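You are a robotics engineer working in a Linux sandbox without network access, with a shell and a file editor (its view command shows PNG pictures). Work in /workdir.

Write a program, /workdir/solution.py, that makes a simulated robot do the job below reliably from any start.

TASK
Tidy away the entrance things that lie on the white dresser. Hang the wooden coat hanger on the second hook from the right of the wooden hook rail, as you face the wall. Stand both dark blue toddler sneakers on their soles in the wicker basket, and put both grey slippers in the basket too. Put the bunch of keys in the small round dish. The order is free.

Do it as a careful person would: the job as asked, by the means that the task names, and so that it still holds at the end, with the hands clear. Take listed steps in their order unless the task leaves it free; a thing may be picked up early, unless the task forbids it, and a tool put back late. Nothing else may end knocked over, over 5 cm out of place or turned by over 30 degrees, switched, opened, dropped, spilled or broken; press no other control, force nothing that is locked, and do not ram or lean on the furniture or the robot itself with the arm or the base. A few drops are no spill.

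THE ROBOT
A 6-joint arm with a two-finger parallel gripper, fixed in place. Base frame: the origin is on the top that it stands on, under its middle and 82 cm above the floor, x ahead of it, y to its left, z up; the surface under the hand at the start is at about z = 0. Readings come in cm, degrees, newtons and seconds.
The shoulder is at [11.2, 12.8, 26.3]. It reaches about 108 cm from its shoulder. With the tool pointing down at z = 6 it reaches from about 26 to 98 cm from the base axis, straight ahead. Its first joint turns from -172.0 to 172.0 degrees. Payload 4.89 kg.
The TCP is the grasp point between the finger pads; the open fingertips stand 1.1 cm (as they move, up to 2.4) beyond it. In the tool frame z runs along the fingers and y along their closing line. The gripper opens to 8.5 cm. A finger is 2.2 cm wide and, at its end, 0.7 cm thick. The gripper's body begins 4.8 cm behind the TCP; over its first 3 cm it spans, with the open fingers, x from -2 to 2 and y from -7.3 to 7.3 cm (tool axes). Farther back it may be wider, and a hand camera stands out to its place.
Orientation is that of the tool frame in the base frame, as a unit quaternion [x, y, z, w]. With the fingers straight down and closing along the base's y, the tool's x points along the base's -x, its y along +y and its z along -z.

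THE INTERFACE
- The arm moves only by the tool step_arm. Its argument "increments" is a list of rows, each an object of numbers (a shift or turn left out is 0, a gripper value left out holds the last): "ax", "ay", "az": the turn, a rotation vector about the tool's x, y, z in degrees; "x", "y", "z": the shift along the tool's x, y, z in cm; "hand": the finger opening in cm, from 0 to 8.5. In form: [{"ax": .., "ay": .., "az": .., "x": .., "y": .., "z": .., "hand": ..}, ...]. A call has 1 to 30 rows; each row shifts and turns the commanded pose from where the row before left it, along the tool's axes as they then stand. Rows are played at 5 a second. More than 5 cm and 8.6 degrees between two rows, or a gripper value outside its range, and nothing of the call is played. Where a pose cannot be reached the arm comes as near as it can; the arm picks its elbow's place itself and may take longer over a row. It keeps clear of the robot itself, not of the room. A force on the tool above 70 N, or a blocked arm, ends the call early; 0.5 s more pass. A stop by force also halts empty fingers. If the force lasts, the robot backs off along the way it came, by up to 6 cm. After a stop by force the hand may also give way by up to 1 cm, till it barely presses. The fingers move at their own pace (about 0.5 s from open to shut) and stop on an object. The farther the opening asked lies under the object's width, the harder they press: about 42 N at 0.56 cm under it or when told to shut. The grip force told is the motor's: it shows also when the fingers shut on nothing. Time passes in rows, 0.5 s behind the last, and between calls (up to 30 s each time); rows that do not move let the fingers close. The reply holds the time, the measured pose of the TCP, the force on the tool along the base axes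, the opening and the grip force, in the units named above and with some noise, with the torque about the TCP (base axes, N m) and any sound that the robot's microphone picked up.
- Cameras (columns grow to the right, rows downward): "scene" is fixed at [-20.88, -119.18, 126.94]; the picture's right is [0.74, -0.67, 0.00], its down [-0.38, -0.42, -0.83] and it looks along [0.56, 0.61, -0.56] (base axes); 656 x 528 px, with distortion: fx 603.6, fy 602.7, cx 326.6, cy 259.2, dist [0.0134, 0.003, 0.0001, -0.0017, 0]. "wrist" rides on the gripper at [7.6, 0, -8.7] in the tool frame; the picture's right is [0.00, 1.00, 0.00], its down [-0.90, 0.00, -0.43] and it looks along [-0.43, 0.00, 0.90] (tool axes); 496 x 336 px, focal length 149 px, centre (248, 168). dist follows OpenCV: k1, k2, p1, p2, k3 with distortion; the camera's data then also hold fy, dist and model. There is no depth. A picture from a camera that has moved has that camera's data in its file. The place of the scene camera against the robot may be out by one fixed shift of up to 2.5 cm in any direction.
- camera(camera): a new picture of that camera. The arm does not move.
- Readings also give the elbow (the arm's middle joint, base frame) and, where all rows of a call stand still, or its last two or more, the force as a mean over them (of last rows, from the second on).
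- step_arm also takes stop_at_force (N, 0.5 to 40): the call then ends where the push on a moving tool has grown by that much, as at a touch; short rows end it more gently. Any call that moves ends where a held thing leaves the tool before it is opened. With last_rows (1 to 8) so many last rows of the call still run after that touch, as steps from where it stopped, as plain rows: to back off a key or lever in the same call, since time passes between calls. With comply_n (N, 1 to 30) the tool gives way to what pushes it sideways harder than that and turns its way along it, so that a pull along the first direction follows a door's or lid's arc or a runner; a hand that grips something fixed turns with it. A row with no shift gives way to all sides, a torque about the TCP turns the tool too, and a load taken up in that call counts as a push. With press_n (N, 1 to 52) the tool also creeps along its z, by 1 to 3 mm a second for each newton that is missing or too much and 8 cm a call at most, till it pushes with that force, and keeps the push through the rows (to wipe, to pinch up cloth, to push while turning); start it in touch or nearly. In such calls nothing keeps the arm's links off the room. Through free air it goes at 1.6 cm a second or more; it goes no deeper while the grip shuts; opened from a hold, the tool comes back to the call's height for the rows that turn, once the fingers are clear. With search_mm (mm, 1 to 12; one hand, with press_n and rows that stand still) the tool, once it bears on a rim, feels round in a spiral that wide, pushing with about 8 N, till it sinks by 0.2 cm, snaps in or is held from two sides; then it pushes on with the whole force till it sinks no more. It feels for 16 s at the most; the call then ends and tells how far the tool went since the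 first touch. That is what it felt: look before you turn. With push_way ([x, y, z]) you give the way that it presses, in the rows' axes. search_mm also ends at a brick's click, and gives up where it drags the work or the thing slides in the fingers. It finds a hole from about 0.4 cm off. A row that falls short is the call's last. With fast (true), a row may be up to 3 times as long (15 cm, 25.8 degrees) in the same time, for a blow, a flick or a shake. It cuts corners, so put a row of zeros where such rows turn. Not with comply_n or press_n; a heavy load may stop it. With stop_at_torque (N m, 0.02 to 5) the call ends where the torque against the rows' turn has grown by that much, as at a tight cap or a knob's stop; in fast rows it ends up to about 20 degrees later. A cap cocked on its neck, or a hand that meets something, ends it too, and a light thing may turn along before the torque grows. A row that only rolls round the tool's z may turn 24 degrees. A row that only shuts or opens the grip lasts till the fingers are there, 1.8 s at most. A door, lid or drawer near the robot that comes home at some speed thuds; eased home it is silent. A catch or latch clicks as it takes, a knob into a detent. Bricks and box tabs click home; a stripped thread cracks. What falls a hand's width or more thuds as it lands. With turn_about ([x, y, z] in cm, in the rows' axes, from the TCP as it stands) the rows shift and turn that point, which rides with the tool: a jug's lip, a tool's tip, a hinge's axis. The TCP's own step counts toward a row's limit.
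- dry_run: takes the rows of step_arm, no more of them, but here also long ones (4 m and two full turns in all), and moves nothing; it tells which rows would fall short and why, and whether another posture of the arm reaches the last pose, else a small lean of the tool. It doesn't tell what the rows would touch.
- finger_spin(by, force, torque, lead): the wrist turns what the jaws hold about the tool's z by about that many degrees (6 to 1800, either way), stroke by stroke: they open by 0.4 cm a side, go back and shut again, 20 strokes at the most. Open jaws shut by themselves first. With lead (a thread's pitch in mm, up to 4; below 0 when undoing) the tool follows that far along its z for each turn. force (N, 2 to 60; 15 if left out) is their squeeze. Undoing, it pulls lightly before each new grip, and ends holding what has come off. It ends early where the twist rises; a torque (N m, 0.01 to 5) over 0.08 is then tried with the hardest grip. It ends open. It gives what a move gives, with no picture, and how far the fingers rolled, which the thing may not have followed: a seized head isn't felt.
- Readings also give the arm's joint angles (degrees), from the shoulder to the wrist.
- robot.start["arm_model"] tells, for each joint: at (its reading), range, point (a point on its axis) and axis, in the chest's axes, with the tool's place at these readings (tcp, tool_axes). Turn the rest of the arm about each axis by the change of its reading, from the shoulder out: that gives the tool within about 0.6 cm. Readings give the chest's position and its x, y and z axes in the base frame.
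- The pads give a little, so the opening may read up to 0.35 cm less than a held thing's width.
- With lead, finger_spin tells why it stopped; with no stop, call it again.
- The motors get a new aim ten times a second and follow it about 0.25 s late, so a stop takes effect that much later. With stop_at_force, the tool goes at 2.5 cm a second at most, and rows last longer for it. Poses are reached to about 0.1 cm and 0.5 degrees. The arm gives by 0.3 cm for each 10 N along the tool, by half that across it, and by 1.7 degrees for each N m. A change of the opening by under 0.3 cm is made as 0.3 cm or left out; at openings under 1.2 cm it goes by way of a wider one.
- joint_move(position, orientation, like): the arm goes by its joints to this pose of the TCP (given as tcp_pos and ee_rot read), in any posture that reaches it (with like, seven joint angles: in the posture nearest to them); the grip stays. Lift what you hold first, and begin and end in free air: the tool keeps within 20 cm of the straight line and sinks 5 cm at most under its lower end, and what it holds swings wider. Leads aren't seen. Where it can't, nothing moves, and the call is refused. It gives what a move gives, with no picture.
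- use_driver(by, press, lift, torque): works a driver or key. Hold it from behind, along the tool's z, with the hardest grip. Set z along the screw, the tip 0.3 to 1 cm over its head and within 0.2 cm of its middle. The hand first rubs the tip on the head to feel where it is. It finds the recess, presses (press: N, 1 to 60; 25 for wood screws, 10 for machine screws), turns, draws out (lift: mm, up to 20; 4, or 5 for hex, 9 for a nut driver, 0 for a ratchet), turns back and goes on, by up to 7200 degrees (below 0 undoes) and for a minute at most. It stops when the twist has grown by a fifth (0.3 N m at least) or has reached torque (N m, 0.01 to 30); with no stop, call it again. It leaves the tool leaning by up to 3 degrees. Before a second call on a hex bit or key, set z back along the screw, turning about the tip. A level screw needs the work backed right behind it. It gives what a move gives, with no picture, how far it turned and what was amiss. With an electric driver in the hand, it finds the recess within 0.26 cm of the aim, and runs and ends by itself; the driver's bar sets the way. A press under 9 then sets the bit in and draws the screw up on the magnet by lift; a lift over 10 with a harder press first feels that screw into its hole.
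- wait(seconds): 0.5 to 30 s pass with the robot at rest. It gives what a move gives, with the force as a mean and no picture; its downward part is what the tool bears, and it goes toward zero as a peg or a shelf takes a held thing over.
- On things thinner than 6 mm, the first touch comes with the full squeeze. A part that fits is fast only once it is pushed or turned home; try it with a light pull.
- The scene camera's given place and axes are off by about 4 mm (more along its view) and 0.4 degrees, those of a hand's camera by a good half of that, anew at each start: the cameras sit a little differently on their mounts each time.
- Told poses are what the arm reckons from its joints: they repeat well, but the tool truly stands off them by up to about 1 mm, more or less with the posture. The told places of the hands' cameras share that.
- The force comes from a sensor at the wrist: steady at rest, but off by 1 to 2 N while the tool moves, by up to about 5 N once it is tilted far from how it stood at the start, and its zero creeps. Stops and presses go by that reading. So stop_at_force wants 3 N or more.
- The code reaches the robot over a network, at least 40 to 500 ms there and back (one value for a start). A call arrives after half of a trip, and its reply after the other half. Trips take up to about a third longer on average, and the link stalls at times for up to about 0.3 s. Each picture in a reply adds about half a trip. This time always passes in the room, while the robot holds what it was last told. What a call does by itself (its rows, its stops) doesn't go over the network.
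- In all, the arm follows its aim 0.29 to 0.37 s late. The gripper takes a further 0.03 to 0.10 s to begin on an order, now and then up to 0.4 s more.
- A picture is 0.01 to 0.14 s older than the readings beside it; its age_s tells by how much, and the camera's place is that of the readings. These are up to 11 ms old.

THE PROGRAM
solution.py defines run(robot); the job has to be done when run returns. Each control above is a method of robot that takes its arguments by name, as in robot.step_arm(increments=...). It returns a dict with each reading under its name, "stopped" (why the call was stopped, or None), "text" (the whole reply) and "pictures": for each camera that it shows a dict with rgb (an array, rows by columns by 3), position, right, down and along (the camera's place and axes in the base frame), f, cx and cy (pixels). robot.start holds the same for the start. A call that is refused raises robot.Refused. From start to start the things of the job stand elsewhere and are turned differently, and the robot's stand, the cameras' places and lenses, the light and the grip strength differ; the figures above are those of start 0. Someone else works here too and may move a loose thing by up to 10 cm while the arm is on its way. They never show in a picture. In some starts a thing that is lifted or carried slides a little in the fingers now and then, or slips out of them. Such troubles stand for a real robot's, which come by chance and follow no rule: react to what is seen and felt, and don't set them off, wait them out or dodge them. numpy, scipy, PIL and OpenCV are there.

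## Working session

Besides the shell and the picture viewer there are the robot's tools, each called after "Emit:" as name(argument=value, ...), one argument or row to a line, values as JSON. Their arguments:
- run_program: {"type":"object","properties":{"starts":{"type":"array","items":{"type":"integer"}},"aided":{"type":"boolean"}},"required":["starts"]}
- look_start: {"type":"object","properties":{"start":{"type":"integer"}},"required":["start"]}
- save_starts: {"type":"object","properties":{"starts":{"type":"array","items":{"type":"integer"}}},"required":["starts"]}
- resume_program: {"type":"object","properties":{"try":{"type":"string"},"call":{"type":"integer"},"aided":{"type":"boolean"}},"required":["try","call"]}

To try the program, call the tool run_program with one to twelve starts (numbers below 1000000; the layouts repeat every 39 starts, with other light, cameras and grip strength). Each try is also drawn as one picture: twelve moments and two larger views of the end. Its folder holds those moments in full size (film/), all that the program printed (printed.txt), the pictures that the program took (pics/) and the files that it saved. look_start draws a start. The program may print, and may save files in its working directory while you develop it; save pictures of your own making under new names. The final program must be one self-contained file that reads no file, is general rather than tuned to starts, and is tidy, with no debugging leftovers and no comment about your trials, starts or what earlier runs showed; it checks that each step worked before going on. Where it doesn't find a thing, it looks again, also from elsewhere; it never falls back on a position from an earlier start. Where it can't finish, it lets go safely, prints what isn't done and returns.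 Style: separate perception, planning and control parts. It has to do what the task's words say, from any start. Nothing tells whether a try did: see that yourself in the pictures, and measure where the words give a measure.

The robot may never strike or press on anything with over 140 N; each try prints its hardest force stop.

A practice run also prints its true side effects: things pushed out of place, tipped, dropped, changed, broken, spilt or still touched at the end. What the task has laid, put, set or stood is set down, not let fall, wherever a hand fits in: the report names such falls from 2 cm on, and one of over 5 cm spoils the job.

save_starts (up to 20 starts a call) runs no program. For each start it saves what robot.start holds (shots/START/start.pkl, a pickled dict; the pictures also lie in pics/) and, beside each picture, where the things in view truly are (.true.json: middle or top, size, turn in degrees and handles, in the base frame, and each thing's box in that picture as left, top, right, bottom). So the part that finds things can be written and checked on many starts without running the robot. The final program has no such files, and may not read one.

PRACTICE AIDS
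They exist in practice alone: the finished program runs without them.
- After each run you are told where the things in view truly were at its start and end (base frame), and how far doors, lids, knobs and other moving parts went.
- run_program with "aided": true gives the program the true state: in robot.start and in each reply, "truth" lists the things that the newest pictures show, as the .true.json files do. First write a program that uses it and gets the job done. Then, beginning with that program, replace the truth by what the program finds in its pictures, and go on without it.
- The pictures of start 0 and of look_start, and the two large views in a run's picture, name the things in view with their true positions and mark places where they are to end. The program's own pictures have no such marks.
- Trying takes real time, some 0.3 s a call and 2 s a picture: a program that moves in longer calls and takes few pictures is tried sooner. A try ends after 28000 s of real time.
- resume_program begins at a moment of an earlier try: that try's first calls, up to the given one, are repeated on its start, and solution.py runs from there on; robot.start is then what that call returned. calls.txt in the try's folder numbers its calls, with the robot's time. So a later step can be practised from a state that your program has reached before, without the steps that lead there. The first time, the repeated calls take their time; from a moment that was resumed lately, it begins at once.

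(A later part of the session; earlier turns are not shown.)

Emit:
run_program(
  starts=[39,40,41,42,43,44,45,46,47,48,49,50],
  aided=true,
)

```text
start 39: the program ran to its end; ended at 373 s after 180 calls; force stops 0; side effects: none; picture: runs/027_start39/film.png
truly, at the start (base frame, cm): wooden hanger middle [105.2, -33.5, 0.7], turned -45.0 degrees; fourth hook rail hook top [90.8, -6.8, 66.8], turned -45.0 degrees; right toddler sneaker middle [48.4, -15.5, 3.6], turned 141.0 degrees; basket top [75.7, -12.0, 0.8], turned -45.0 degrees; left toddler sneaker middle [34.3, -29.6, 3.6], turned -126.0 degrees; left kids slipper middle [46.7, -41.7, 2.3], turned -14.0 degrees; right kids slipper middle [71.4, -37.0, 2.2], turned -67.0 degrees; bunch of keys middle [92.5, -46.1, 0.3], turned 152.0 degrees; key dish top [75.0, -75.5, 0.8], turned -134.0 degrees
truly, at the end (base frame, cm): wooden hanger middle [91.5, -6.1, 55.3], turned -44.0 degrees; fourth hook rail hook top [90.8, -6.8, 66.8], turned -45.0 degrees; right toddler sneaker middle [72.0, -9.9, 4.4], turned -133.0 degrees; basket top [75.0, -11.5, 0.8], turned -46.0 degrees; left toddler sneaker middle [77.5, -14.2, 4.4], turned -136.0 degrees; left kids slipper middle [67.0, -3.3, 3.1], turned 40.0 degrees; right kids slipper middle [83.4, -19.6, 3.0], turned -133.0 degrees; bunch of keys middle [75.2, -76.0, 1.4], turned -155.0 degrees; key dish top [74.9, -75.5, 0.8], turned -134.0 degrees; hat basket middle [75.0, -11.5, 6.5], turned -46.0 degrees; folding umbrella middle [43.3, -1.6, 2.6], turned 45.0 degrees; wallet middle [67.5, 13.8, 0.9], turned -35.0 degrees
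truly, parts that move: top right hall dresser drawer slides from 0 (shut) to 633 (open) mm: 0 at the start, 0 to 0 on the way, 0 at the end
Everything is tidied away.

start 40: the program ran to its end; ended at 470 s after 232 calls; force stops 0; side effects: bunch of keys was let fall 2 cm into its place; picture: runs/027_start40/film.png
truly, at the start (base frame, cm): wooden hanger middle [105.2, -33.5, 0.7], turned -45.0 degrees; fourth hook rail hook top [90.8, -6.8, 66.8], turned -45.0 degrees; right toddler sneaker middle [35.9, -29.4, 3.6], turned -59.0 degrees; basket top [75.7, -12.0, 0.8], turned -45.0 degrees; left toddler sneaker middle [53.4, -23.7, 3.6], turned 125.0 degrees; left kids slipper middle [66.4, -40.8, 2.3], turned -63.0 degrees; right kids slipper middle [60.1, -59.1, 2.2], turned 76.0 degrees; bunch of keys middle [85.6, -43.6, 0.3], turned -30.0 degrees; key dish top [82.7, -70.6, 0.8], turned 139.0 degrees
truly, at the end (base frame, cm): wooden hanger middle [92.9, -4.6, 55.4], turned -45.0 degrees; fourth hook rail hook top [90.8, -6.8, 66.8], turned -45.0 degrees; right toddler sneaker middle [78.1, -14.8, 4.4], turned -135.0 degrees; basket top [75.1, -11.5, 0.8], turned -46.0 degrees; left toddler sneaker middle [72.5, -8.7, 4.4], turned 44.0 degrees; left kids slipper middle [67.5, -2.7, 3.1], turned -139.0 degrees; right kids slipper middle [82.5, -19.6, 3.0], turned 46.0 degrees; bunch of keys middle [82.7, -70.9, 1.4], turned 0.0 degrees; key dish top [82.7, -70.6, 0.8], turned 139.0 degrees; hat basket middle [75.1, -11.5, 6.5], turned -46.0 degrees; folding umbrella middle [43.3, -1.6, 2.6], turned 45.0 degrees; wallet middle [67.5, 13.8, 0.9], turned -35.0 degrees
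truly, parts that move: top right hall dresser drawer slides from 0 (shut) to 633 (open) mm: 0 at the start, 0 to 0 on the way, 0 at the end; key cabinet door turns from 0 (shut) to 105 (open) degrees: 0 at the start, 0 to 0 on the way, 0 at the end; middle right hall dresser drawer slides from 0 (shut) to 633 (open) mm: 0 at the start, 0 to 0 on the way, 0 at the end
Trouble: the slipper slipped out of the fingers.
Trouble: the sneaker slipped out of the fingers.
Trouble: the sneaker slipped out of the fingers.
Trouble: the sneaker slipped out of the fingers.
Everything is tidied away.

start 41: the program ran to its end; ended at 386 s after 185 calls; force stops 0; side effects: none; picture: runs/027_start41/film.png
truly, at the start (base frame, cm): wooden hanger middle [21.9, -50.6, 0.7], turned 180.0 degrees; fourth hook rail hook top [51.0, -59.4, 66.8], turned 180.0 degrees; right toddler sneaker middle [88.1, -5.3, 3.6], turned -29.0 degrees; basket top [58.0, -45.0, 0.8], turned 180.0 degrees; left toddler sneaker middle [70.9, -3.4, 3.6], turned 33.0 degrees; left kids slipper middle [52.5, -5.8, 2.3], turned 82.0 degrees; right kids slipper middle [31.0, -16.4, 2.2], turned -169.0 degrees; bunch of keys middle [24.9, -27.1, 0.3], turned 44.0 degrees; key dish top [37.5, -4.3, 0.8], turned -171.0 degrees; key cabinet door middle [4.9, -56.7, 56.0], turned to 0.0 degrees (shut 0.0, open 105.0)
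truly, at the end (base frame, cm): wooden hanger middle [50.9, -60.3, 55.3], turned 174.0 degrees; fourth hook rail hook top [51.0, -59.4, 66.8], turned 180.0 degrees; right toddler sneaker middle [54.2, -44.8, 4.4], turned -89.0 degrees; basket top [58.0, -45.0, 0.8], turned 180.0 degrees; left toddler sneaker middle [61.1, -43.8, 4.4], turned -94.0 degrees; left kids slipper middle [47.0, -46.2, 3.1], turned 94.0 degrees; right kids slipper middle [69.6, -44.7, 3.0], turned -89.0 degrees; bunch of keys middle [37.2, -4.1, 1.4], turned 82.0 degrees; key dish top [37.5, -4.3, 0.8], turned -171.0 degrees; hat basket middle [58.0, -45.0, 6.5], turned 180.0 degrees; folding umbrella middle [88.2, -29.5, 2.6], turned -90.0 degrees; wallet middle [82.0, -57.5, 0.9], turned -170.0 degrees
truly, parts that move: key cabinet door turns from 0 (shut) to 105 (open) degrees: 0 at the start, 0 to 0 on the way, 0 at the end; key cabinet lock turns from 0 (shut) to 90 (open) degrees: 0 at the start, 0 to 0 on the way, 0 at the end; top right hall dresser drawer slides from 0 (shut) to 633 (open) mm: 0 at the start, 0 to 0 on the way, 0 at the end; middle right hall dresser drawer slides from 0 (shut) to 633 (open) mm: 0 at the start, 0 to 0 on the way, 0 at the end
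Trouble: the sneaker slipped out of the fingers.
Everything is tidied away.

start 42: the program ran to its end; ended at 391 s after 187 calls; force stops 0; side effects: none; picture: runs/027_start42/film.png
truly, at the start (base frame, cm): wooden hanger middle [105.2, -33.5, 0.7], turned -45.0 degrees; fourth hook rail hook top [90.8, -6.8, 66.8], turned -45.0 degrees; right toddler sneaker middle [39.2, -37.1, 3.6], turned -88.0 degrees; basket top [75.7, -12.0, 0.8], turned -45.0 degrees; left toddler sneaker middle [44.0, -22.7, 3.6], turned -32.0 degrees; left kids slipper middle [69.4, -37.9, 2.3], turned -119.0 degrees; right kids slipper middle [66.0, -55.0, 2.2], turned -134.0 degrees; bunch of keys middle [79.1, -45.4, 0.3], turned -36.0 degrees; key dish top [75.3, -66.1, 0.8], turned -20.0 degrees
truly, at the end (base frame, cm): wooden hanger middle [91.5, -6.1, 55.3], turned -48.0 degrees; fourth hook rail hook top [90.8, -6.8, 66.8], turned -45.0 degrees; right toddler sneaker middle [72.9, -9.4, 4.4], turned -133.0 degrees; basket top [75.7, -12.0, 0.8], turned -45.0 degrees; left toddler sneaker middle [79.2, -14.6, 4.4], turned 42.0 degrees; left kids slipper middle [67.5, -3.8, 3.1], turned -137.0 degrees; right kids slipper middle [83.4, -20.2, 3.0], turned -131.0 degrees; bunch of keys middle [75.4, -66.3, 1.4], turned -110.0 degrees; key dish top [75.2, -66.3, 0.8], turned -21.0 degrees; hat basket middle [75.7, -12.0, 6.5], turned -45.0 degrees; folding umbrella middle [43.3, -1.6, 2.6], turned 45.0 degrees; wallet middle [67.5, 13.8, 0.9], turned -35.0 degrees
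truly, parts that move: key cabinet door turns from 0 (shut) to 105 (open) degrees: 0 at the start, 0 to 0 on the way, 0 at the end
Trouble: the keys slipped out of the fingers.
Everything is tidied away.

start 43: the program ran to its end; ended at 363 s after 162 calls; force stops 0; side effects: none; picture: runs/027_start43/film.png
truly, at the start (base frame, cm): wooden hanger middle [105.2, -33.5, 0.7], turned -45.0 degrees; fourth hook rail hook top [90.8, -6.8, 66.8], turned -45.0 degrees; right toddler sneaker middle [33.4, -35.1, 3.6], turned -105.0 degrees; basket top [75.7, -12.0, 0.8], turned -45.0 degrees; left toddler sneaker middle [50.3, -17.3, 3.6], turned 165.0 degrees; left kids slipper middle [71.9, -34.8, 2.3], turned 136.0 degrees; right kids slipper middle [85.9, -44.7, 2.2], turned -152.0 degrees; bunch of keys middle [65.6, -57.2, 0.3], turned 169.0 degrees; key dish top [72.6, -73.4, 0.8], turned 163.0 degrees
truly, at the end (base frame, cm): wooden hanger middle [91.5, -6.1, 55.3], turned -51.0 degrees; fourth hook rail hook top [90.8, -6.8, 66.8], turned -45.0 degrees; right toddler sneaker middle [72.9, -9.2, 4.4], turned -135.0 degrees; basket top [75.7, -12.0, 0.8], turned -45.0 degrees; left toddler sneaker middle [77.9, -14.4, 4.4], turned -135.0 degrees; left kids slipper middle [83.3, -20.6, 3.1], turned 41.0 degrees; right kids slipper middle [67.8, -3.9, 3.0], turned -133.0 degrees; bunch of keys middle [72.7, -73.6, 1.4], turned -167.0 degrees; key dish top [72.6, -73.4, 0.8], turned 163.0 degrees; hat basket middle [75.7, -12.0, 6.5], turned -45.0 degrees; folding umbrella middle [43.3, -1.6, 2.6], turned 45.0 degrees; wallet middle [67.5, 13.8, 0.9], turned -35.0 degrees
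truly, parts that move: top right hall dresser drawer slides from 0 (shut) to 633 (open) mm: 0 at the start, 0 to 0 on the way, 0 at the end; key cabinet door turns from 0 (shut) to 105 (open) degrees: 0 at the start, 0 to 0 on the way, 0 at the end; middle right hall dresser drawer slides from 0 (shut) to 633 (open) mm: 0 at the start, 0 to 0 on the way, 0 at the end
Everything is tidied away.

start 44: the program ran to its end; ended at 379 s after 170 calls; force stops 0; side effects: none; picture: runs/027_start44/film.png
truly, at the start (base frame, cm): wooden hanger middle [98.1, -26.4, 0.7], turned -45.0 degrees; fourth hook rail hook top [83.7, 0.3, 66.8], turned -45.0 degrees; right toddler sneaker middle [29.7, -26.7, 3.6], turned -14.0 degrees; basket top [68.6, -4.9, 0.8], turned -45.0 degrees; left toddler sneaker middle [53.2, -21.4, 3.6], turned -167.0 degrees; left kids slipper middle [80.2, -32.9, 2.3], turned -42.0 degrees; right kids slipper middle [54.5, -53.0, 2.2], turned 106.0 degrees; bunch of keys middle [64.6, -37.4, 0.3], turned 115.0 degrees; key dish top [81.7, -67.2, 0.8], turned -127.0 degrees
truly, at the end (base frame, cm): wooden hanger middle [84.5, 0.9, 55.3], turned -47.0 degrees; fourth hook rail hook top [83.7, 0.3, 66.8], turned -45.0 degrees; right toddler sneaker middle [65.5, -2.1, 4.4], turned 45.0 degrees; basket top [68.6, -4.9, 0.8], turned -45.0 degrees; left toddler sneaker middle [70.9, -7.4, 4.4], turned -133.0 degrees; left kids slipper middle [60.0, 3.4, 3.1], turned -143.0 degrees; right kids slipper middle [76.4, -13.0, 3.0], turned 49.0 degrees; bunch of keys middle [82.1, -68.0, 1.4], turned -151.0 degrees; key dish top [81.7, -67.2, 0.8], turned -127.0 degrees; hat basket middle [68.6, -4.9, 6.5], turned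 -45.0 degrees; folding umbrella middle [36.3, 5.5, 2.6], turned 45.0 degrees; wallet middle [60.4, 20.9, 0.9], turned -35.0 degrees
truly, parts that move: key cabinet door turns from 0 (shut) to 105 (open) degrees: 0 at the start, 0 to 0 on the way, 0 at the end; top right hall dresser drawer slides from 0 (shut) to 633 (open) mm: 0 at the start, 0 to 0 on the way, 0 at the end; middle right hall dresser drawer slides from 0 (shut) to 633 (open) mm: 0 at the start, 0 to 0 on the way, 0 at the end
Everything is tidied away.

start 45: the program ran to its end; ended at 406 s after 164 calls; force stops 0; side effects: none; picture: runs/027_start45/film.png
truly, at the start (base frame, cm): wooden hanger middle [95.1, 47.4, 0.7], turned -3.0 degrees; right toddler sneaker middle [42.2, -4.0, 3.6], turned -54.0 degrees; basket top [47.0, 40.0, 0.8], turned 0.0 degrees; left toddler sneaker middle [51.8, 13.9, 3.6], turned -108.0 degrees; left kids slipper middle [69.6, 17.8, 2.3], turned -137.0 degrees; right kids slipper middle [73.6, 0.6, 2.2], turned -109.0 degrees; bunch of keys middle [83.4, 22.2, 0.3], turned 36.0 degrees; key dish top [99.9, 0.2, 0.8], turned -50.0 degrees
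truly, at the end (base frame, cm): wooden hanger middle [54.1, 55.3, 55.3], turned -3.0 degrees; right toddler sneaker middle [44.1, 39.2, 4.4], turned -87.0 degrees; basket top [47.0, 40.0, 0.8], turned 0.0 degrees; left toddler sneaker middle [50.9, 39.3, 4.4], turned -90.0 degrees; left kids slipper middle [35.9, 39.4, 3.1], turned -91.0 degrees; right kids slipper middle [58.8, 39.5, 3.0], turned -86.0 degrees; bunch of keys middle [99.9, 0.2, 1.4], turned -87.0 degrees; key dish top [99.9, 0.2, 0.8], turned -50.0 degrees; hat basket middle [47.0, 40.0, 6.5], turned 0.0 degrees; folding umbrella middle [16.8, 24.5, 2.6], turned 90.0 degrees; wallet middle [23.0, 52.5, 0.9], turned 10.0 degrees
truly, parts that move: key cabinet door turns from 0 (shut) to 105 (open) degrees: 0 at the start, 0 to 0 on the way, 0 at the end; top right hall dresser drawer slides from 0 (shut) to 633 (open) mm: 0 at the start, 0 to 0 on the way, 0 at the end
Everything is tidied away.

start 46: the program ran to its end; ended at 528 s after 241 calls; force stops 0; side effects: none; picture: runs/027_start46/film.png
truly, at the start (base frame, cm): wooden hanger middle [98.1, 50.6, 0.7], turned 0.0 degrees; fourth hook rail hook top [69.0, 59.4, 66.8], turned 0.0 degrees; right toddler sneaker middle [28.7, 3.5, 3.6], turned -49.0 degrees; basket top [62.0, 45.0, 0.8], turned 0.0 degrees; left toddler sneaker middle [59.4, -1.8, 3.6], turned -11.0 degrees; left kids slipper middle [49.1, 24.5, 2.3], turned -19.0 degrees; right kids slipper middle [65.9, 9.1, 2.2], turned -10.0 degrees; bunch of keys middle [94.7, 27.6, 0.3], turned -62.0 degrees; key dish top [103.4, -3.6, 0.8], turned 9.0 degrees
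truly, at the end (base frame, cm): wooden hanger middle [69.1, 60.4, 55.3], turned -1.0 degrees; fourth hook rail hook top [69.0, 59.4, 66.8], turned 0.0 degrees; right toddler sneaker middle [57.7, 43.9, 4.4], turned -84.0 degrees; basket top [61.4, 44.9, 0.8], turned -1.0 degrees; left toddler sneaker middle [65.1, 44.0, 4.8], turned -95.0 degrees; left kids slipper middle [49.5, 44.6, 3.1], turned -95.0 degrees; right kids slipper middle [71.9, 44.2, 3.0], turned -89.0 degrees; bunch of keys middle [103.3, -3.7, 1.4], turned -68.0 degrees; key dish top [103.3, -3.7, 0.8], turned 8.0 degrees; hat basket middle [61.4, 44.9, 6.5], turned -1.0 degrees; folding umbrella middle [31.8, 29.5, 2.6], turned 90.0 degrees; wallet middle [38.0, 57.5, 0.9], turned 10.0 degrees
truly, parts that move: key cabinet door turns from 0 (shut) to 105 (open) degrees: 0 at the start, 0 to 0 on the way, 0 at the end; top right hall dresser drawer slides from 0 (shut) to 633 (open) mm: 0 at the start, 0 to 0 on the way, 0 at the end; top left hall dresser drawer slides from 0 (shut) to 633 (open) mm: 0 at the start, 0 to 0 on the way, 0 at the end; middle right hall dresser drawer slides from 0 (shut) to 633 (open) mm: 0 at the start, 0 to 0 on the way, 0 at the end
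Trouble: the hanger slipped out of the fingers.
Trouble: the hanger slipped out of the fingers.
Everything is tidied away.

start 47: the program ran to its end; ended at 356 s after 175 calls; force stops 0; side effects: none; picture: runs/027_start47/film.png
truly, at the start (base frame, cm): wooden hanger middle [98.1, 50.6, 0.7], turned 0.0 degrees; fourth hook rail hook top [69.0, 59.4, 66.8], turned 0.0 degrees; right toddler sneaker middle [39.8, 1.2, 3.6], turned -27.0 degrees; basket top [62.0, 45.0, 0.8], turned 0.0 degrees; left toddler sneaker middle [47.9, 20.3, 3.6], turned -121.0 degrees; left kids slipper middle [69.1, 2.8, 2.3], turned -106.0 degrees; right kids slipper middle [84.8, 5.7, 2.2], turned 6.0 degrees; bunch of keys middle [96.5, 32.5, 0.3], turned 135.0 degrees; key dish top [110.6, 4.0, 0.8], turned 115.0 degrees
truly, at the end (base frame, cm): wooden hanger middle [69.1, 60.4, 55.3], turned 1.0 degrees; fourth hook rail hook top [69.0, 59.4, 66.8], turned 0.0 degrees; right toddler sneaker middle [57.3, 44.2, 4.4], turned -89.0 degrees; basket top [61.0, 44.9, 0.8], turned -1.0 degrees; left toddler sneaker middle [64.2, 44.0, 4.4], turned -90.0 degrees; left kids slipper middle [49.2, 44.8, 3.1], turned -93.0 degrees; right kids slipper middle [72.9, 44.8, 3.0], turned 105.0 degrees; bunch of keys middle [110.5, 4.0, 1.4], turned 73.0 degrees; key dish top [110.6, 4.0, 0.8], turned 115.0 degrees; hat basket middle [61.0, 44.9, 6.5], turned -1.0 degrees; folding umbrella middle [31.8, 29.5, 2.6], turned 90.0 degrees; wallet middle [38.0, 57.5, 0.9], turned 10.0 degrees
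truly, parts that move: key cabinet door turns from 0 (shut) to 105 (open) degrees: 0 at the start, 0 to 0 on the way, 0 at the end; top right hall dresser drawer slides from 0 (shut) to 633 (open) mm: 0 at the start, 0 to 0 on the way, 0 at the end; middle right hall dresser drawer slides from 0 (shut) to 633 (open) mm: 0 at the start, 0 to 0 on the way, 0 at the end
Trouble: the slipper slipped out of the fingers.
Everything is tidied away.

start 48: the program ran to its end; ended at 443 s after 184 calls; force stops 0; side effects: none; picture: runs/027_start48/film.png
truly, at the start (base frame, cm): wooden hanger middle [105.4, -30.3, 0.7], turned -43.0 degrees; fourth hook rail hook top [87.3, -3.3, 66.8], turned -45.0 degrees; right toddler sneaker middle [42.3, -15.5, 3.6], turned 55.0 degrees; basket top [72.1, -8.5, 0.8], turned -45.0 degrees; left toddler sneaker middle [56.5, -23.3, 3.6], turned 41.0 degrees; left kids slipper middle [61.5, -31.9, 2.3], turned 45.0 degrees; right kids slipper middle [65.8, -40.7, 2.2], turned -116.0 degrees; bunch of keys middle [82.2, -66.1, 0.3], turned -154.0 degrees; key dish top [62.9, -63.8, 0.8], turned -56.0 degrees
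truly, at the end (base frame, cm): wooden hanger middle [87.9, -2.7, 55.3], turned -50.0 degrees; fourth hook rail hook top [87.3, -3.3, 66.8], turned -45.0 degrees; right toddler sneaker middle [69.3, -5.2, 4.4], turned 44.0 degrees; basket top [72.1, -8.5, 0.8], turned -45.0 degrees; left toddler sneaker middle [74.4, -10.6, 4.4], turned 45.0 degrees; left kids slipper middle [65.0, 0.6, 3.1], turned 45.0 degrees; right kids slipper middle [79.5, -17.3, 3.0], turned -129.0 degrees; bunch of keys middle [63.0, -63.5, 1.4], turned -158.0 degrees; key dish top [63.1, -63.7, 0.8], turned -57.0 degrees; hat basket middle [72.1, -8.5, 6.5], turned -45.0 degrees; folding umbrella middle [39.8, 1.9, 2.6], turned 45.0 degrees; wallet middle [64.0, 17.3, 0.9], turned -35.0 degrees
truly, parts that move: key cabinet door turns from 0 (shut) to 105 (open) degrees: 0 at the start, 0 to 0 on the way, 0 at the end; top right hall dresser drawer slides from 0 (shut) to 633 (open) mm: 0 at the start, 0 to 0 on the way, 0 at the end; middle right hall dresser drawer slides from 0 (shut) to 633 (open) mm: 0 at the start, 0 to 0 on the way, 0 at the end
Everything is tidied away.

start 49: the program ran to its end; ended at 389 s after 172 calls; force stops 0; side effects: none; picture: runs/027_start49/film.png
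truly, at the start (base frame, cm): wooden hanger middle [105.2, -33.5, 0.7], turned -45.0 degrees; fourth hook rail hook top [90.8, -6.8, 66.8], turned -45.0 degrees; right toddler sneaker middle [54.0, -19.1, 3.6], turned 161.0 degrees; basket top [75.7, -12.0, 0.8], turned -45.0 degrees; left toddler sneaker middle [37.2, -30.1, 3.6], turned 153.0 degrees; left kids slipper middle [49.0, -45.9, 2.3], turned 9.0 degrees; right kids slipper middle [83.9, -44.0, 2.2], turned 156.0 degrees; bunch of keys middle [75.6, -62.3, 0.3], turned -95.0 degrees; key dish top [63.8, -70.7, 0.8], turned 154.0 degrees
truly, at the end (base frame, cm): wooden hanger middle [91.5, -6.2, 55.2], turned -45.0 degrees; fourth hook rail hook top [90.8, -6.8, 66.8], turned -45.0 degrees; right toddler sneaker middle [78.6, -15.5, 4.4], turned -137.0 degrees; basket top [75.7, -12.0, 0.8], turned -45.0 degrees; left toddler sneaker middle [72.8, -9.9, 4.4], turned -127.0 degrees; left kids slipper middle [67.2, -4.1, 3.1], turned 46.0 degrees; right kids slipper middle [83.0, -20.5, 3.0], turned -126.0 degrees; bunch of keys middle [63.6, -70.5, 1.4], turned -93.0 degrees; key dish top [63.8, -70.6, 0.8], turned 153.0 degrees; hat basket middle [75.7, -12.0, 6.5], turned -45.0 degrees; folding umbrella middle [43.3, -1.6, 2.6], turned 45.0 degrees; wallet middle [67.5, 13.8, 0.9], turned -35.0 degrees
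truly, parts that move: key cabinet door turns from 0 (shut) to 105 (open) degrees: 0 at the start, 0 to 0 on the way, 0 at the end; top right hall dresser drawer slides from 0 (shut) to 633 (open) mm: 0 at the start, 0 to 0 on the way, 0 at the end; middle right hall dresser drawer slides from 0 (shut) to 633 (open) mm: 0 at the start, 0 to 0 on the way, 0 at the end
Everything is tidied away.

start 50: the program ran to its end; ended at 351 s after 170 calls; force stops 0; side effects: none; picture: runs/027_start50/film.png
truly, at the start (base frame, cm): wooden hanger middle [98.1, -26.4, 0.7], turned -45.0 degrees; fourth hook rail hook top [83.7, 0.3, 66.8], turned -45.0 degrees; right toddler sneaker middle [28.0, -27.0, 3.6], turned 13.0 degrees; basket top [68.6, -4.9, 0.8], turned -45.0 degrees; left toddler sneaker middle [57.8, -27.0, 3.6], turned 128.0 degrees; left kids slipper middle [48.9, -41.3, 2.3], turned -144.0 degrees; right kids slipper middle [57.0, -57.0, 2.2], turned -10.0 degrees; bunch of keys middle [78.4, -37.8, 0.3], turned -105.0 degrees; key dish top [74.3, -74.2, 0.8], turned 15.0 degrees
truly, at the end (base frame, cm): wooden hanger middle [85.2, 1.7, 55.3], turned -50.0 degrees; fourth hook rail hook top [83.7, 0.3, 66.8], turned -45.0 degrees; right toddler sneaker middle [65.7, -2.4, 4.4], turned 45.0 degrees; basket top [68.6, -4.9, 0.8], turned -45.0 degrees; left toddler sneaker middle [71.7, -7.7, 4.4], turned -135.0 degrees; left kids slipper middle [61.0, 3.5, 3.1], turned -136.0 degrees; right kids slipper middle [76.3, -12.8, 3.0], turned 45.0 degrees; bunch of keys middle [74.3, -74.7, 1.4], turned -124.0 degrees; key dish top [74.2, -74.3, 0.8], turned 15.0 degrees; hat basket middle [68.6, -4.9, 6.5], turned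 -45.0 degrees; folding umbrella middle [36.3, 5.5, 2.6], turned 45.0 degrees; wallet middle [60.4, 20.9, 0.9], turned -35.0 degrees
truly, parts that move: key cabinet door turns from 0 (shut) to 105 (open) degrees: 0 at the start, 0 to 0 on the way, 0 at the end; top right hall dresser drawer slides from 0 (shut) to 633 (open) mm: 0 at the start, 0 to 0 on the way, 0 at the end; middle right hall dresser drawer slides from 0 (shut) to 633 (open) mm: 0 at the start, 0 to 0 on the way, 0 at the end
Everything is tidied away.
```

```bash
cd /workdir/dev; ls; wc -l src/*; cat build.sh; cat summ.py; ls /workdir
```

```text
build.sh
cal.py
common.py
e1.py
e2.py
e3.py
e4.py
e5.py
e6.py
e7.py
ed1.py
ed2.py
ed3.py
ed4.py
ed5.py
fallen.pkl
falls.py
held.pkl
held2.pkl
held3.pkl
hooks.py
lib0.py
sel.sh
sheet.py
shim.py
sol.py
src
src_v1
src_v2
src_v3
src_v4
sub.py
summ.py
t1.py
t10.py
t11.py
t12.py
t13.py
t2.py
t20.py
t21.py
t22.py
t23.py
t24.py
t25.py
t26.py
t27.py
t3.py
t30.py
t31.py
t32.py
t33.py
t34.py
t35.py
t36.py
t37.py
t38.py
t39.py
t4.py
t40.py
t41.py
t42.py
t43.py
t44.py
t45.py
t5.py
t6.py
t7.py
t8.py
thread.py
tune.py
x_drop.py
x_dry.py
x_fall.py
x_grip.py
x_stick.py
x_tip.py
    18 src/00_head.py
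   211 src/10_geometry.py
   207 src/20_things.py
   514 src/30_perception.py
   171 src/35_scene.py
   523 src/40_planning.py
   117 src/50_control.py
   536 src/60_job.py
  2297 total
#!/bin/sh
cd /workdir/dev
if [ "$1" = final ]; then cat src/*.py > ../solution.py
elif [ "$1" = debug ]; then cat src/*.py shim.py hooks.py > ../solution.py
else cat src/*.py $1 shim.py hooks.py > ../solution.py; fi
cat src/*.py > sol.py
python3 -c "import ast;ast.parse(open('/workdir/solution.py').read())"
import sys,re,glob,collections,numpy as np
for pat in sys.argv[1:]:
  G=collections.defaultdict(list)
  for d in sorted(glob.glob(f'/workdir/runs/{pat}*/')):
    name=d.split('/')[-2][4:]; out=[]
    for l in open(d+'log.txt'):
        n=l.split()[0]
        if 'PRINT' in l and 'Everything' not in l: out.append(n+l.split('PRINT')[1].strip()[:70])
        elif 'STOP' in l:
            m=re.search(r'(\w+<\S+) (\[.*)',l); w=m.group(1)
            if not any(k in w for k in('set_down','pinch_flat','slide_keys')) or 'changed by' not in l: out.append(n+'STOP '+l.split(':')[1][:25]+' '+w[-36:]+m.group(2))
        elif 'sound' in l or 'heard' in l or 'short' in l or ('None' in l.split('|')[0] and 'plan_' in l and 'pinch' not in l and 'slide None' not in l): out.append(l.strip()[:110])
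        m=re.match(r'\[\d+\] (refine|search|find_rail) (\w+) ([-\d.]+) seen ([\d.]+).*err \[(.*)\] (-?\d+) .*s\) (\S+)',l)
        if m:
            e=np.array(m.group(5).split(),float); w='<'.join(m.group(7).split('<')[:3]) 
            G[m.group(2),m.group(1)[0]+':'+w].append((float(m.group(3)),np.linalg.norm(e[:2]),abs(e[2]),name+n))
    print(name,'; '.join(out))
  if len(sys.argv)==2:
   for k,v in sorted(G.items()):
    ok=[x for x in v if x[1]<3.5] or v
    lo=min(ok); w=max(ok,key=lambda x:x[1])
    print('%-8s%-46s n%3d/%3d sc %.2f(%s) med %.2f  err med %.1f max %.1f(%s) z %.1f'%(k[0],k[1][:45],len(ok),len(v),lo[0],lo[3][5:],np.median([x[0] for x in ok]),np.median([x[1] for x in ok]),w[1],w[3][5:],max(x[2] for x in ok)))
dev
out
pics
runs
shots
solution.py
start0
```

```bash
cd /workdir/dev; cat src/00_head.py src/1*.py
```

```text
"""Tidy the entrance things on the dresser.

The hanger goes on the second hook from the right, the sneakers and slippers
into the basket, the keys into the dish.  The file has these parts: geometry,
the shapes of the things, perception, planning, control, and the job itself.
Lengths are in cm, angles in degrees, places in the robot's base frame.
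"""
import itertools
from contextlib import contextmanager, suppress
from dataclasses import dataclass, field, replace
from functools import partial

import cv2
import numpy as np
from scipy import ndimage
from scipy.spatial.distance import cdist
from scipy.spatial.transform import Rotation


# =============================================================================
# Geometry
# =============================================================================

UP = np.array([0.0, 0.0, 1.0])


def sin(angle):
    return np.sin(np.radians(angle))


def cos(angle):
    return np.cos(np.radians(angle))


def rot_x(angle):
    c, s = cos(angle), sin(angle)
    return np.array([[1, 0, 0], [0, c, -s], [0, s, c]])


def rot_y(angle):
    c, s = cos(angle), sin(angle)
    return np.array([[c, 0, s], [0, 1, 0], [-s, 0, c]])


def rot_z(angle):
    c, s = cos(angle), sin(angle)
    return np.array([[c, -s, 0], [s, c, 0], [0, 0, 1]])


def heading(angle):
    return np.array([cos(angle), sin(angle), 0.0])


def bearing(vector):
    return float(np.degrees(np.arctan2(vector[1], vector[0])))


def wrap(angle):
    return (angle + 180.0) % 360.0 - 180.0


def unit(vector):
    vector = np.asarray(vector, float)
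    return vector / (np.linalg.norm(vector, axis=-1, keepdims=True) + 1e-12)


def apart(a, b):
    """The level distance between two points."""
    return float(np.hypot(a[0] - b[0], a[1] - b[1]))


class Pose:
    """A frame: its origin p and its axes, the columns of R."""

    def __init__(self, p=(0, 0, 0), R=None):
        self.p = np.array(p, float)
        self.R = np.eye(3) if R is None else np.array(R, float)

    @staticmethod
    def flat(x, y, yaw, z=0.0):
        return Pose((x, y, z), rot_z(yaw))

    @property
    def yaw(self):
        return bearing(self.R[:, 0])

    @property
    def tilt(self):
        """How far its z leans from the vertical."""
        return float(np.degrees(np.arccos(np.clip(self.R[2, 2], -1, 1))))

    def __matmul__(self, other):
        return Pose(self.p + self.R @ other.p, self.R @ other.R)

    def inverse(self):
        return Pose(-self.R.T @ self.p, self.R.T)

    def world(self, points):
        return np.asarray(points, float) @ self.R.T + self.p

    def local(self, points):
        return (np.asarray(points, float) - self.p) @ self.R

    def moved(self, shift):
        return Pose(self.p + shift, self.R)

    def back(self, distance):
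        """The frame drawn back along its own z."""
        return self.moved(-distance * self.R[:, 2])

    def turn_to(self, other):
        """The rotation vector, in this frame's axes, that leads to the other's."""
        return Rotation.from_matrix(self.R.T @ other.R).as_rotvec(degrees=True)

    def gap(self, other):
        """Distance and angle to another frame."""
        return (float(np.linalg.norm(other.p - self.p)),
                float(np.linalg.norm(self.turn_to(other))))

    def toward(self, other, share):
        turn = Rotation.from_rotvec(share * self.turn_to(other), degrees=True)
        return Pose(self.p + share * (other.p - self.p), self.R @ turn.as_matrix())

    def line_to(self, other, count=5):
        return [self.toward(other, share) for share in np.linspace(0, 1, count)]


@dataclass
class Box:
    """A box that spans low..high in a frame."""
    frame: Pose
    low: tuple
    high: tuple

    def distance(self, points):
        local = self.frame.local(points)
        out = np.maximum(np.subtract(self.low, local), local - self.high)
        return np.linalg.norm(np.maximum(out, 0), axis=-1) + np.minimum(out.max(-1), 0)

    def floor(self, cell):
        """A table of points over its bottom face."""
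        xs, ys = (np.arange(self.low[axis], self.high[axis], cell) for axis in (0, 1))
        return self.frame.world(np.stack(np.meshgrid(xs, ys, self.low[2]), -1)[:, :, 0])


# ---- The arm and the hand ---------------------------------------------------

SHOULDER = np.array([6.0, 0.0, 26.3])     # on the first joint's axis
UPPER_ARM, FOREARM, SIDE_OFFSET, WRIST_LINK, TOOL_LENGTH = 42.5, 39.2, 13.4, 10.0, 24.2
JOINT_RANGE = np.array([[-168, 168], [-45, 108], [11, 160],
                        [-62, 270], [9, 166], [-173.5, 173.5]], float)
TOOL_DOWN = np.diag([-1.0, 1.0, -1.0])
LENS = np.array([7.6, 0.0, -8.7])         # the wrist camera in the tool frame
FULL_OPENING = 8.5
FINGER_HALF_WIDTH = 1.1


def link_frames(q):
    """Frames of upper arm, forearm, wrist and tool at the joint angles q."""
    swing = rot_z(q[0])
    upper = Pose(SHOULDER, swing @ rot_y(q[1]))
    fore = upper @ Pose((0, 0, UPPER_ARM), rot_y(q[2]))
    wrist = fore @ Pose((0, SIDE_OFFSET, FOREARM), rot_y(-q[3]))
    tool = wrist @ Pose((WRIST_LINK, 0, 0), rot_x(90 - q[4]) @ TOOL_DOWN @ rot_z(q[5]))
    return upper, fore, wrist, tool.back(-TOOL_LENGTH)


def tool_at(q):
    return link_frames(q)[3]


def joints_for(tool, slack=0.0):
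    """The joint angles for a tool pose, elbow up, or None where there are none."""
    centre = tool.back(TOOL_LENGTH).p - SHOULDER
    radius = np.hypot(centre[0], centre[1])
    if radius < SIDE_OFFSET + 2:
        return None
    q1 = wrap(bearing(centre) - np.degrees(np.arcsin(SIDE_OFFSET / radius)))
    swing = rot_z(q1)
    along = swing.T @ tool.R[:, 2]
    q5 = np.degrees(np.arccos(np.clip(along[1], -1, 1)))
    pitch = bearing((-along[2], -along[0]))
    x, _, z = swing.T @ centre - WRIST_LINK * rot_y(pitch)[:, 0]
    bend = (x * x + z * z - UPPER_ARM ** 2 - FOREARM ** 2) / (2 * UPPER_ARM * FOREARM)
    if abs(bend) > 1:
        return None
    q3 = np.degrees(np.arccos(bend))
    q2 = bearing((z, x)) - bearing((UPPER_ARM + FOREARM * bend, FOREARM * sin(q3)))
    q4 = (q2 + q3 - pitch + 76) % 360 - 76
    roll = (swing @ rot_y(pitch) @ rot_x(90 - q5) @ TOOL_DOWN).T @ tool.R
    q = np.array([q1, q2, q3, q4, q5, bearing(roll[:, 0])])
    inside = (q >= JOINT_RANGE[:, 0] - slack) & (q <= JOINT_RANGE[:, 1] + slack)
    return q if inside.all() else None


def joints_along(poses, slack=0.0):
    """The joint angles for poses that follow each other, or None if the arm cannot follow."""
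    path = []
    for pose in poses:
        q = joints_for(pose, slack)
        if q is None or (path and np.abs(q - path[-1]).max() > 60):
            return None
        path.append(q)
    return path


def spare_reach(q):
    """How much farther the arm could stretch."""
    return (UPPER_ARM + FOREARM) * (1 - cos(q[2] / 2))


def wrist_gap(q):
    """The room that is left as the wrist folds; it depends on how the hand is rolled."""
    return 0.8 * (146 + 22 * sin(q[5] - 55) ** 2 - q[4])


def fingertip(opening):
    """How far the fingertips stand beyond the TCP; they swing forward as they shut."""
    return np.sqrt(5.715 ** 2 - (opening / 2 - 0.65) ** 2) - 3.34


def tool_axes(yaw, pitch=0.0, lean=0.0):
    """Axes of a tool that points down with its camera toward yaw.

    Pitch swings the fingers toward the camera's side, which lifts the camera;
    lean swings them to the left of it.
    """
    return rot_z(yaw) @ rot_x(lean) @ rot_y(-pitch) @ np.diag([1.0, -1.0, -1.0])
```

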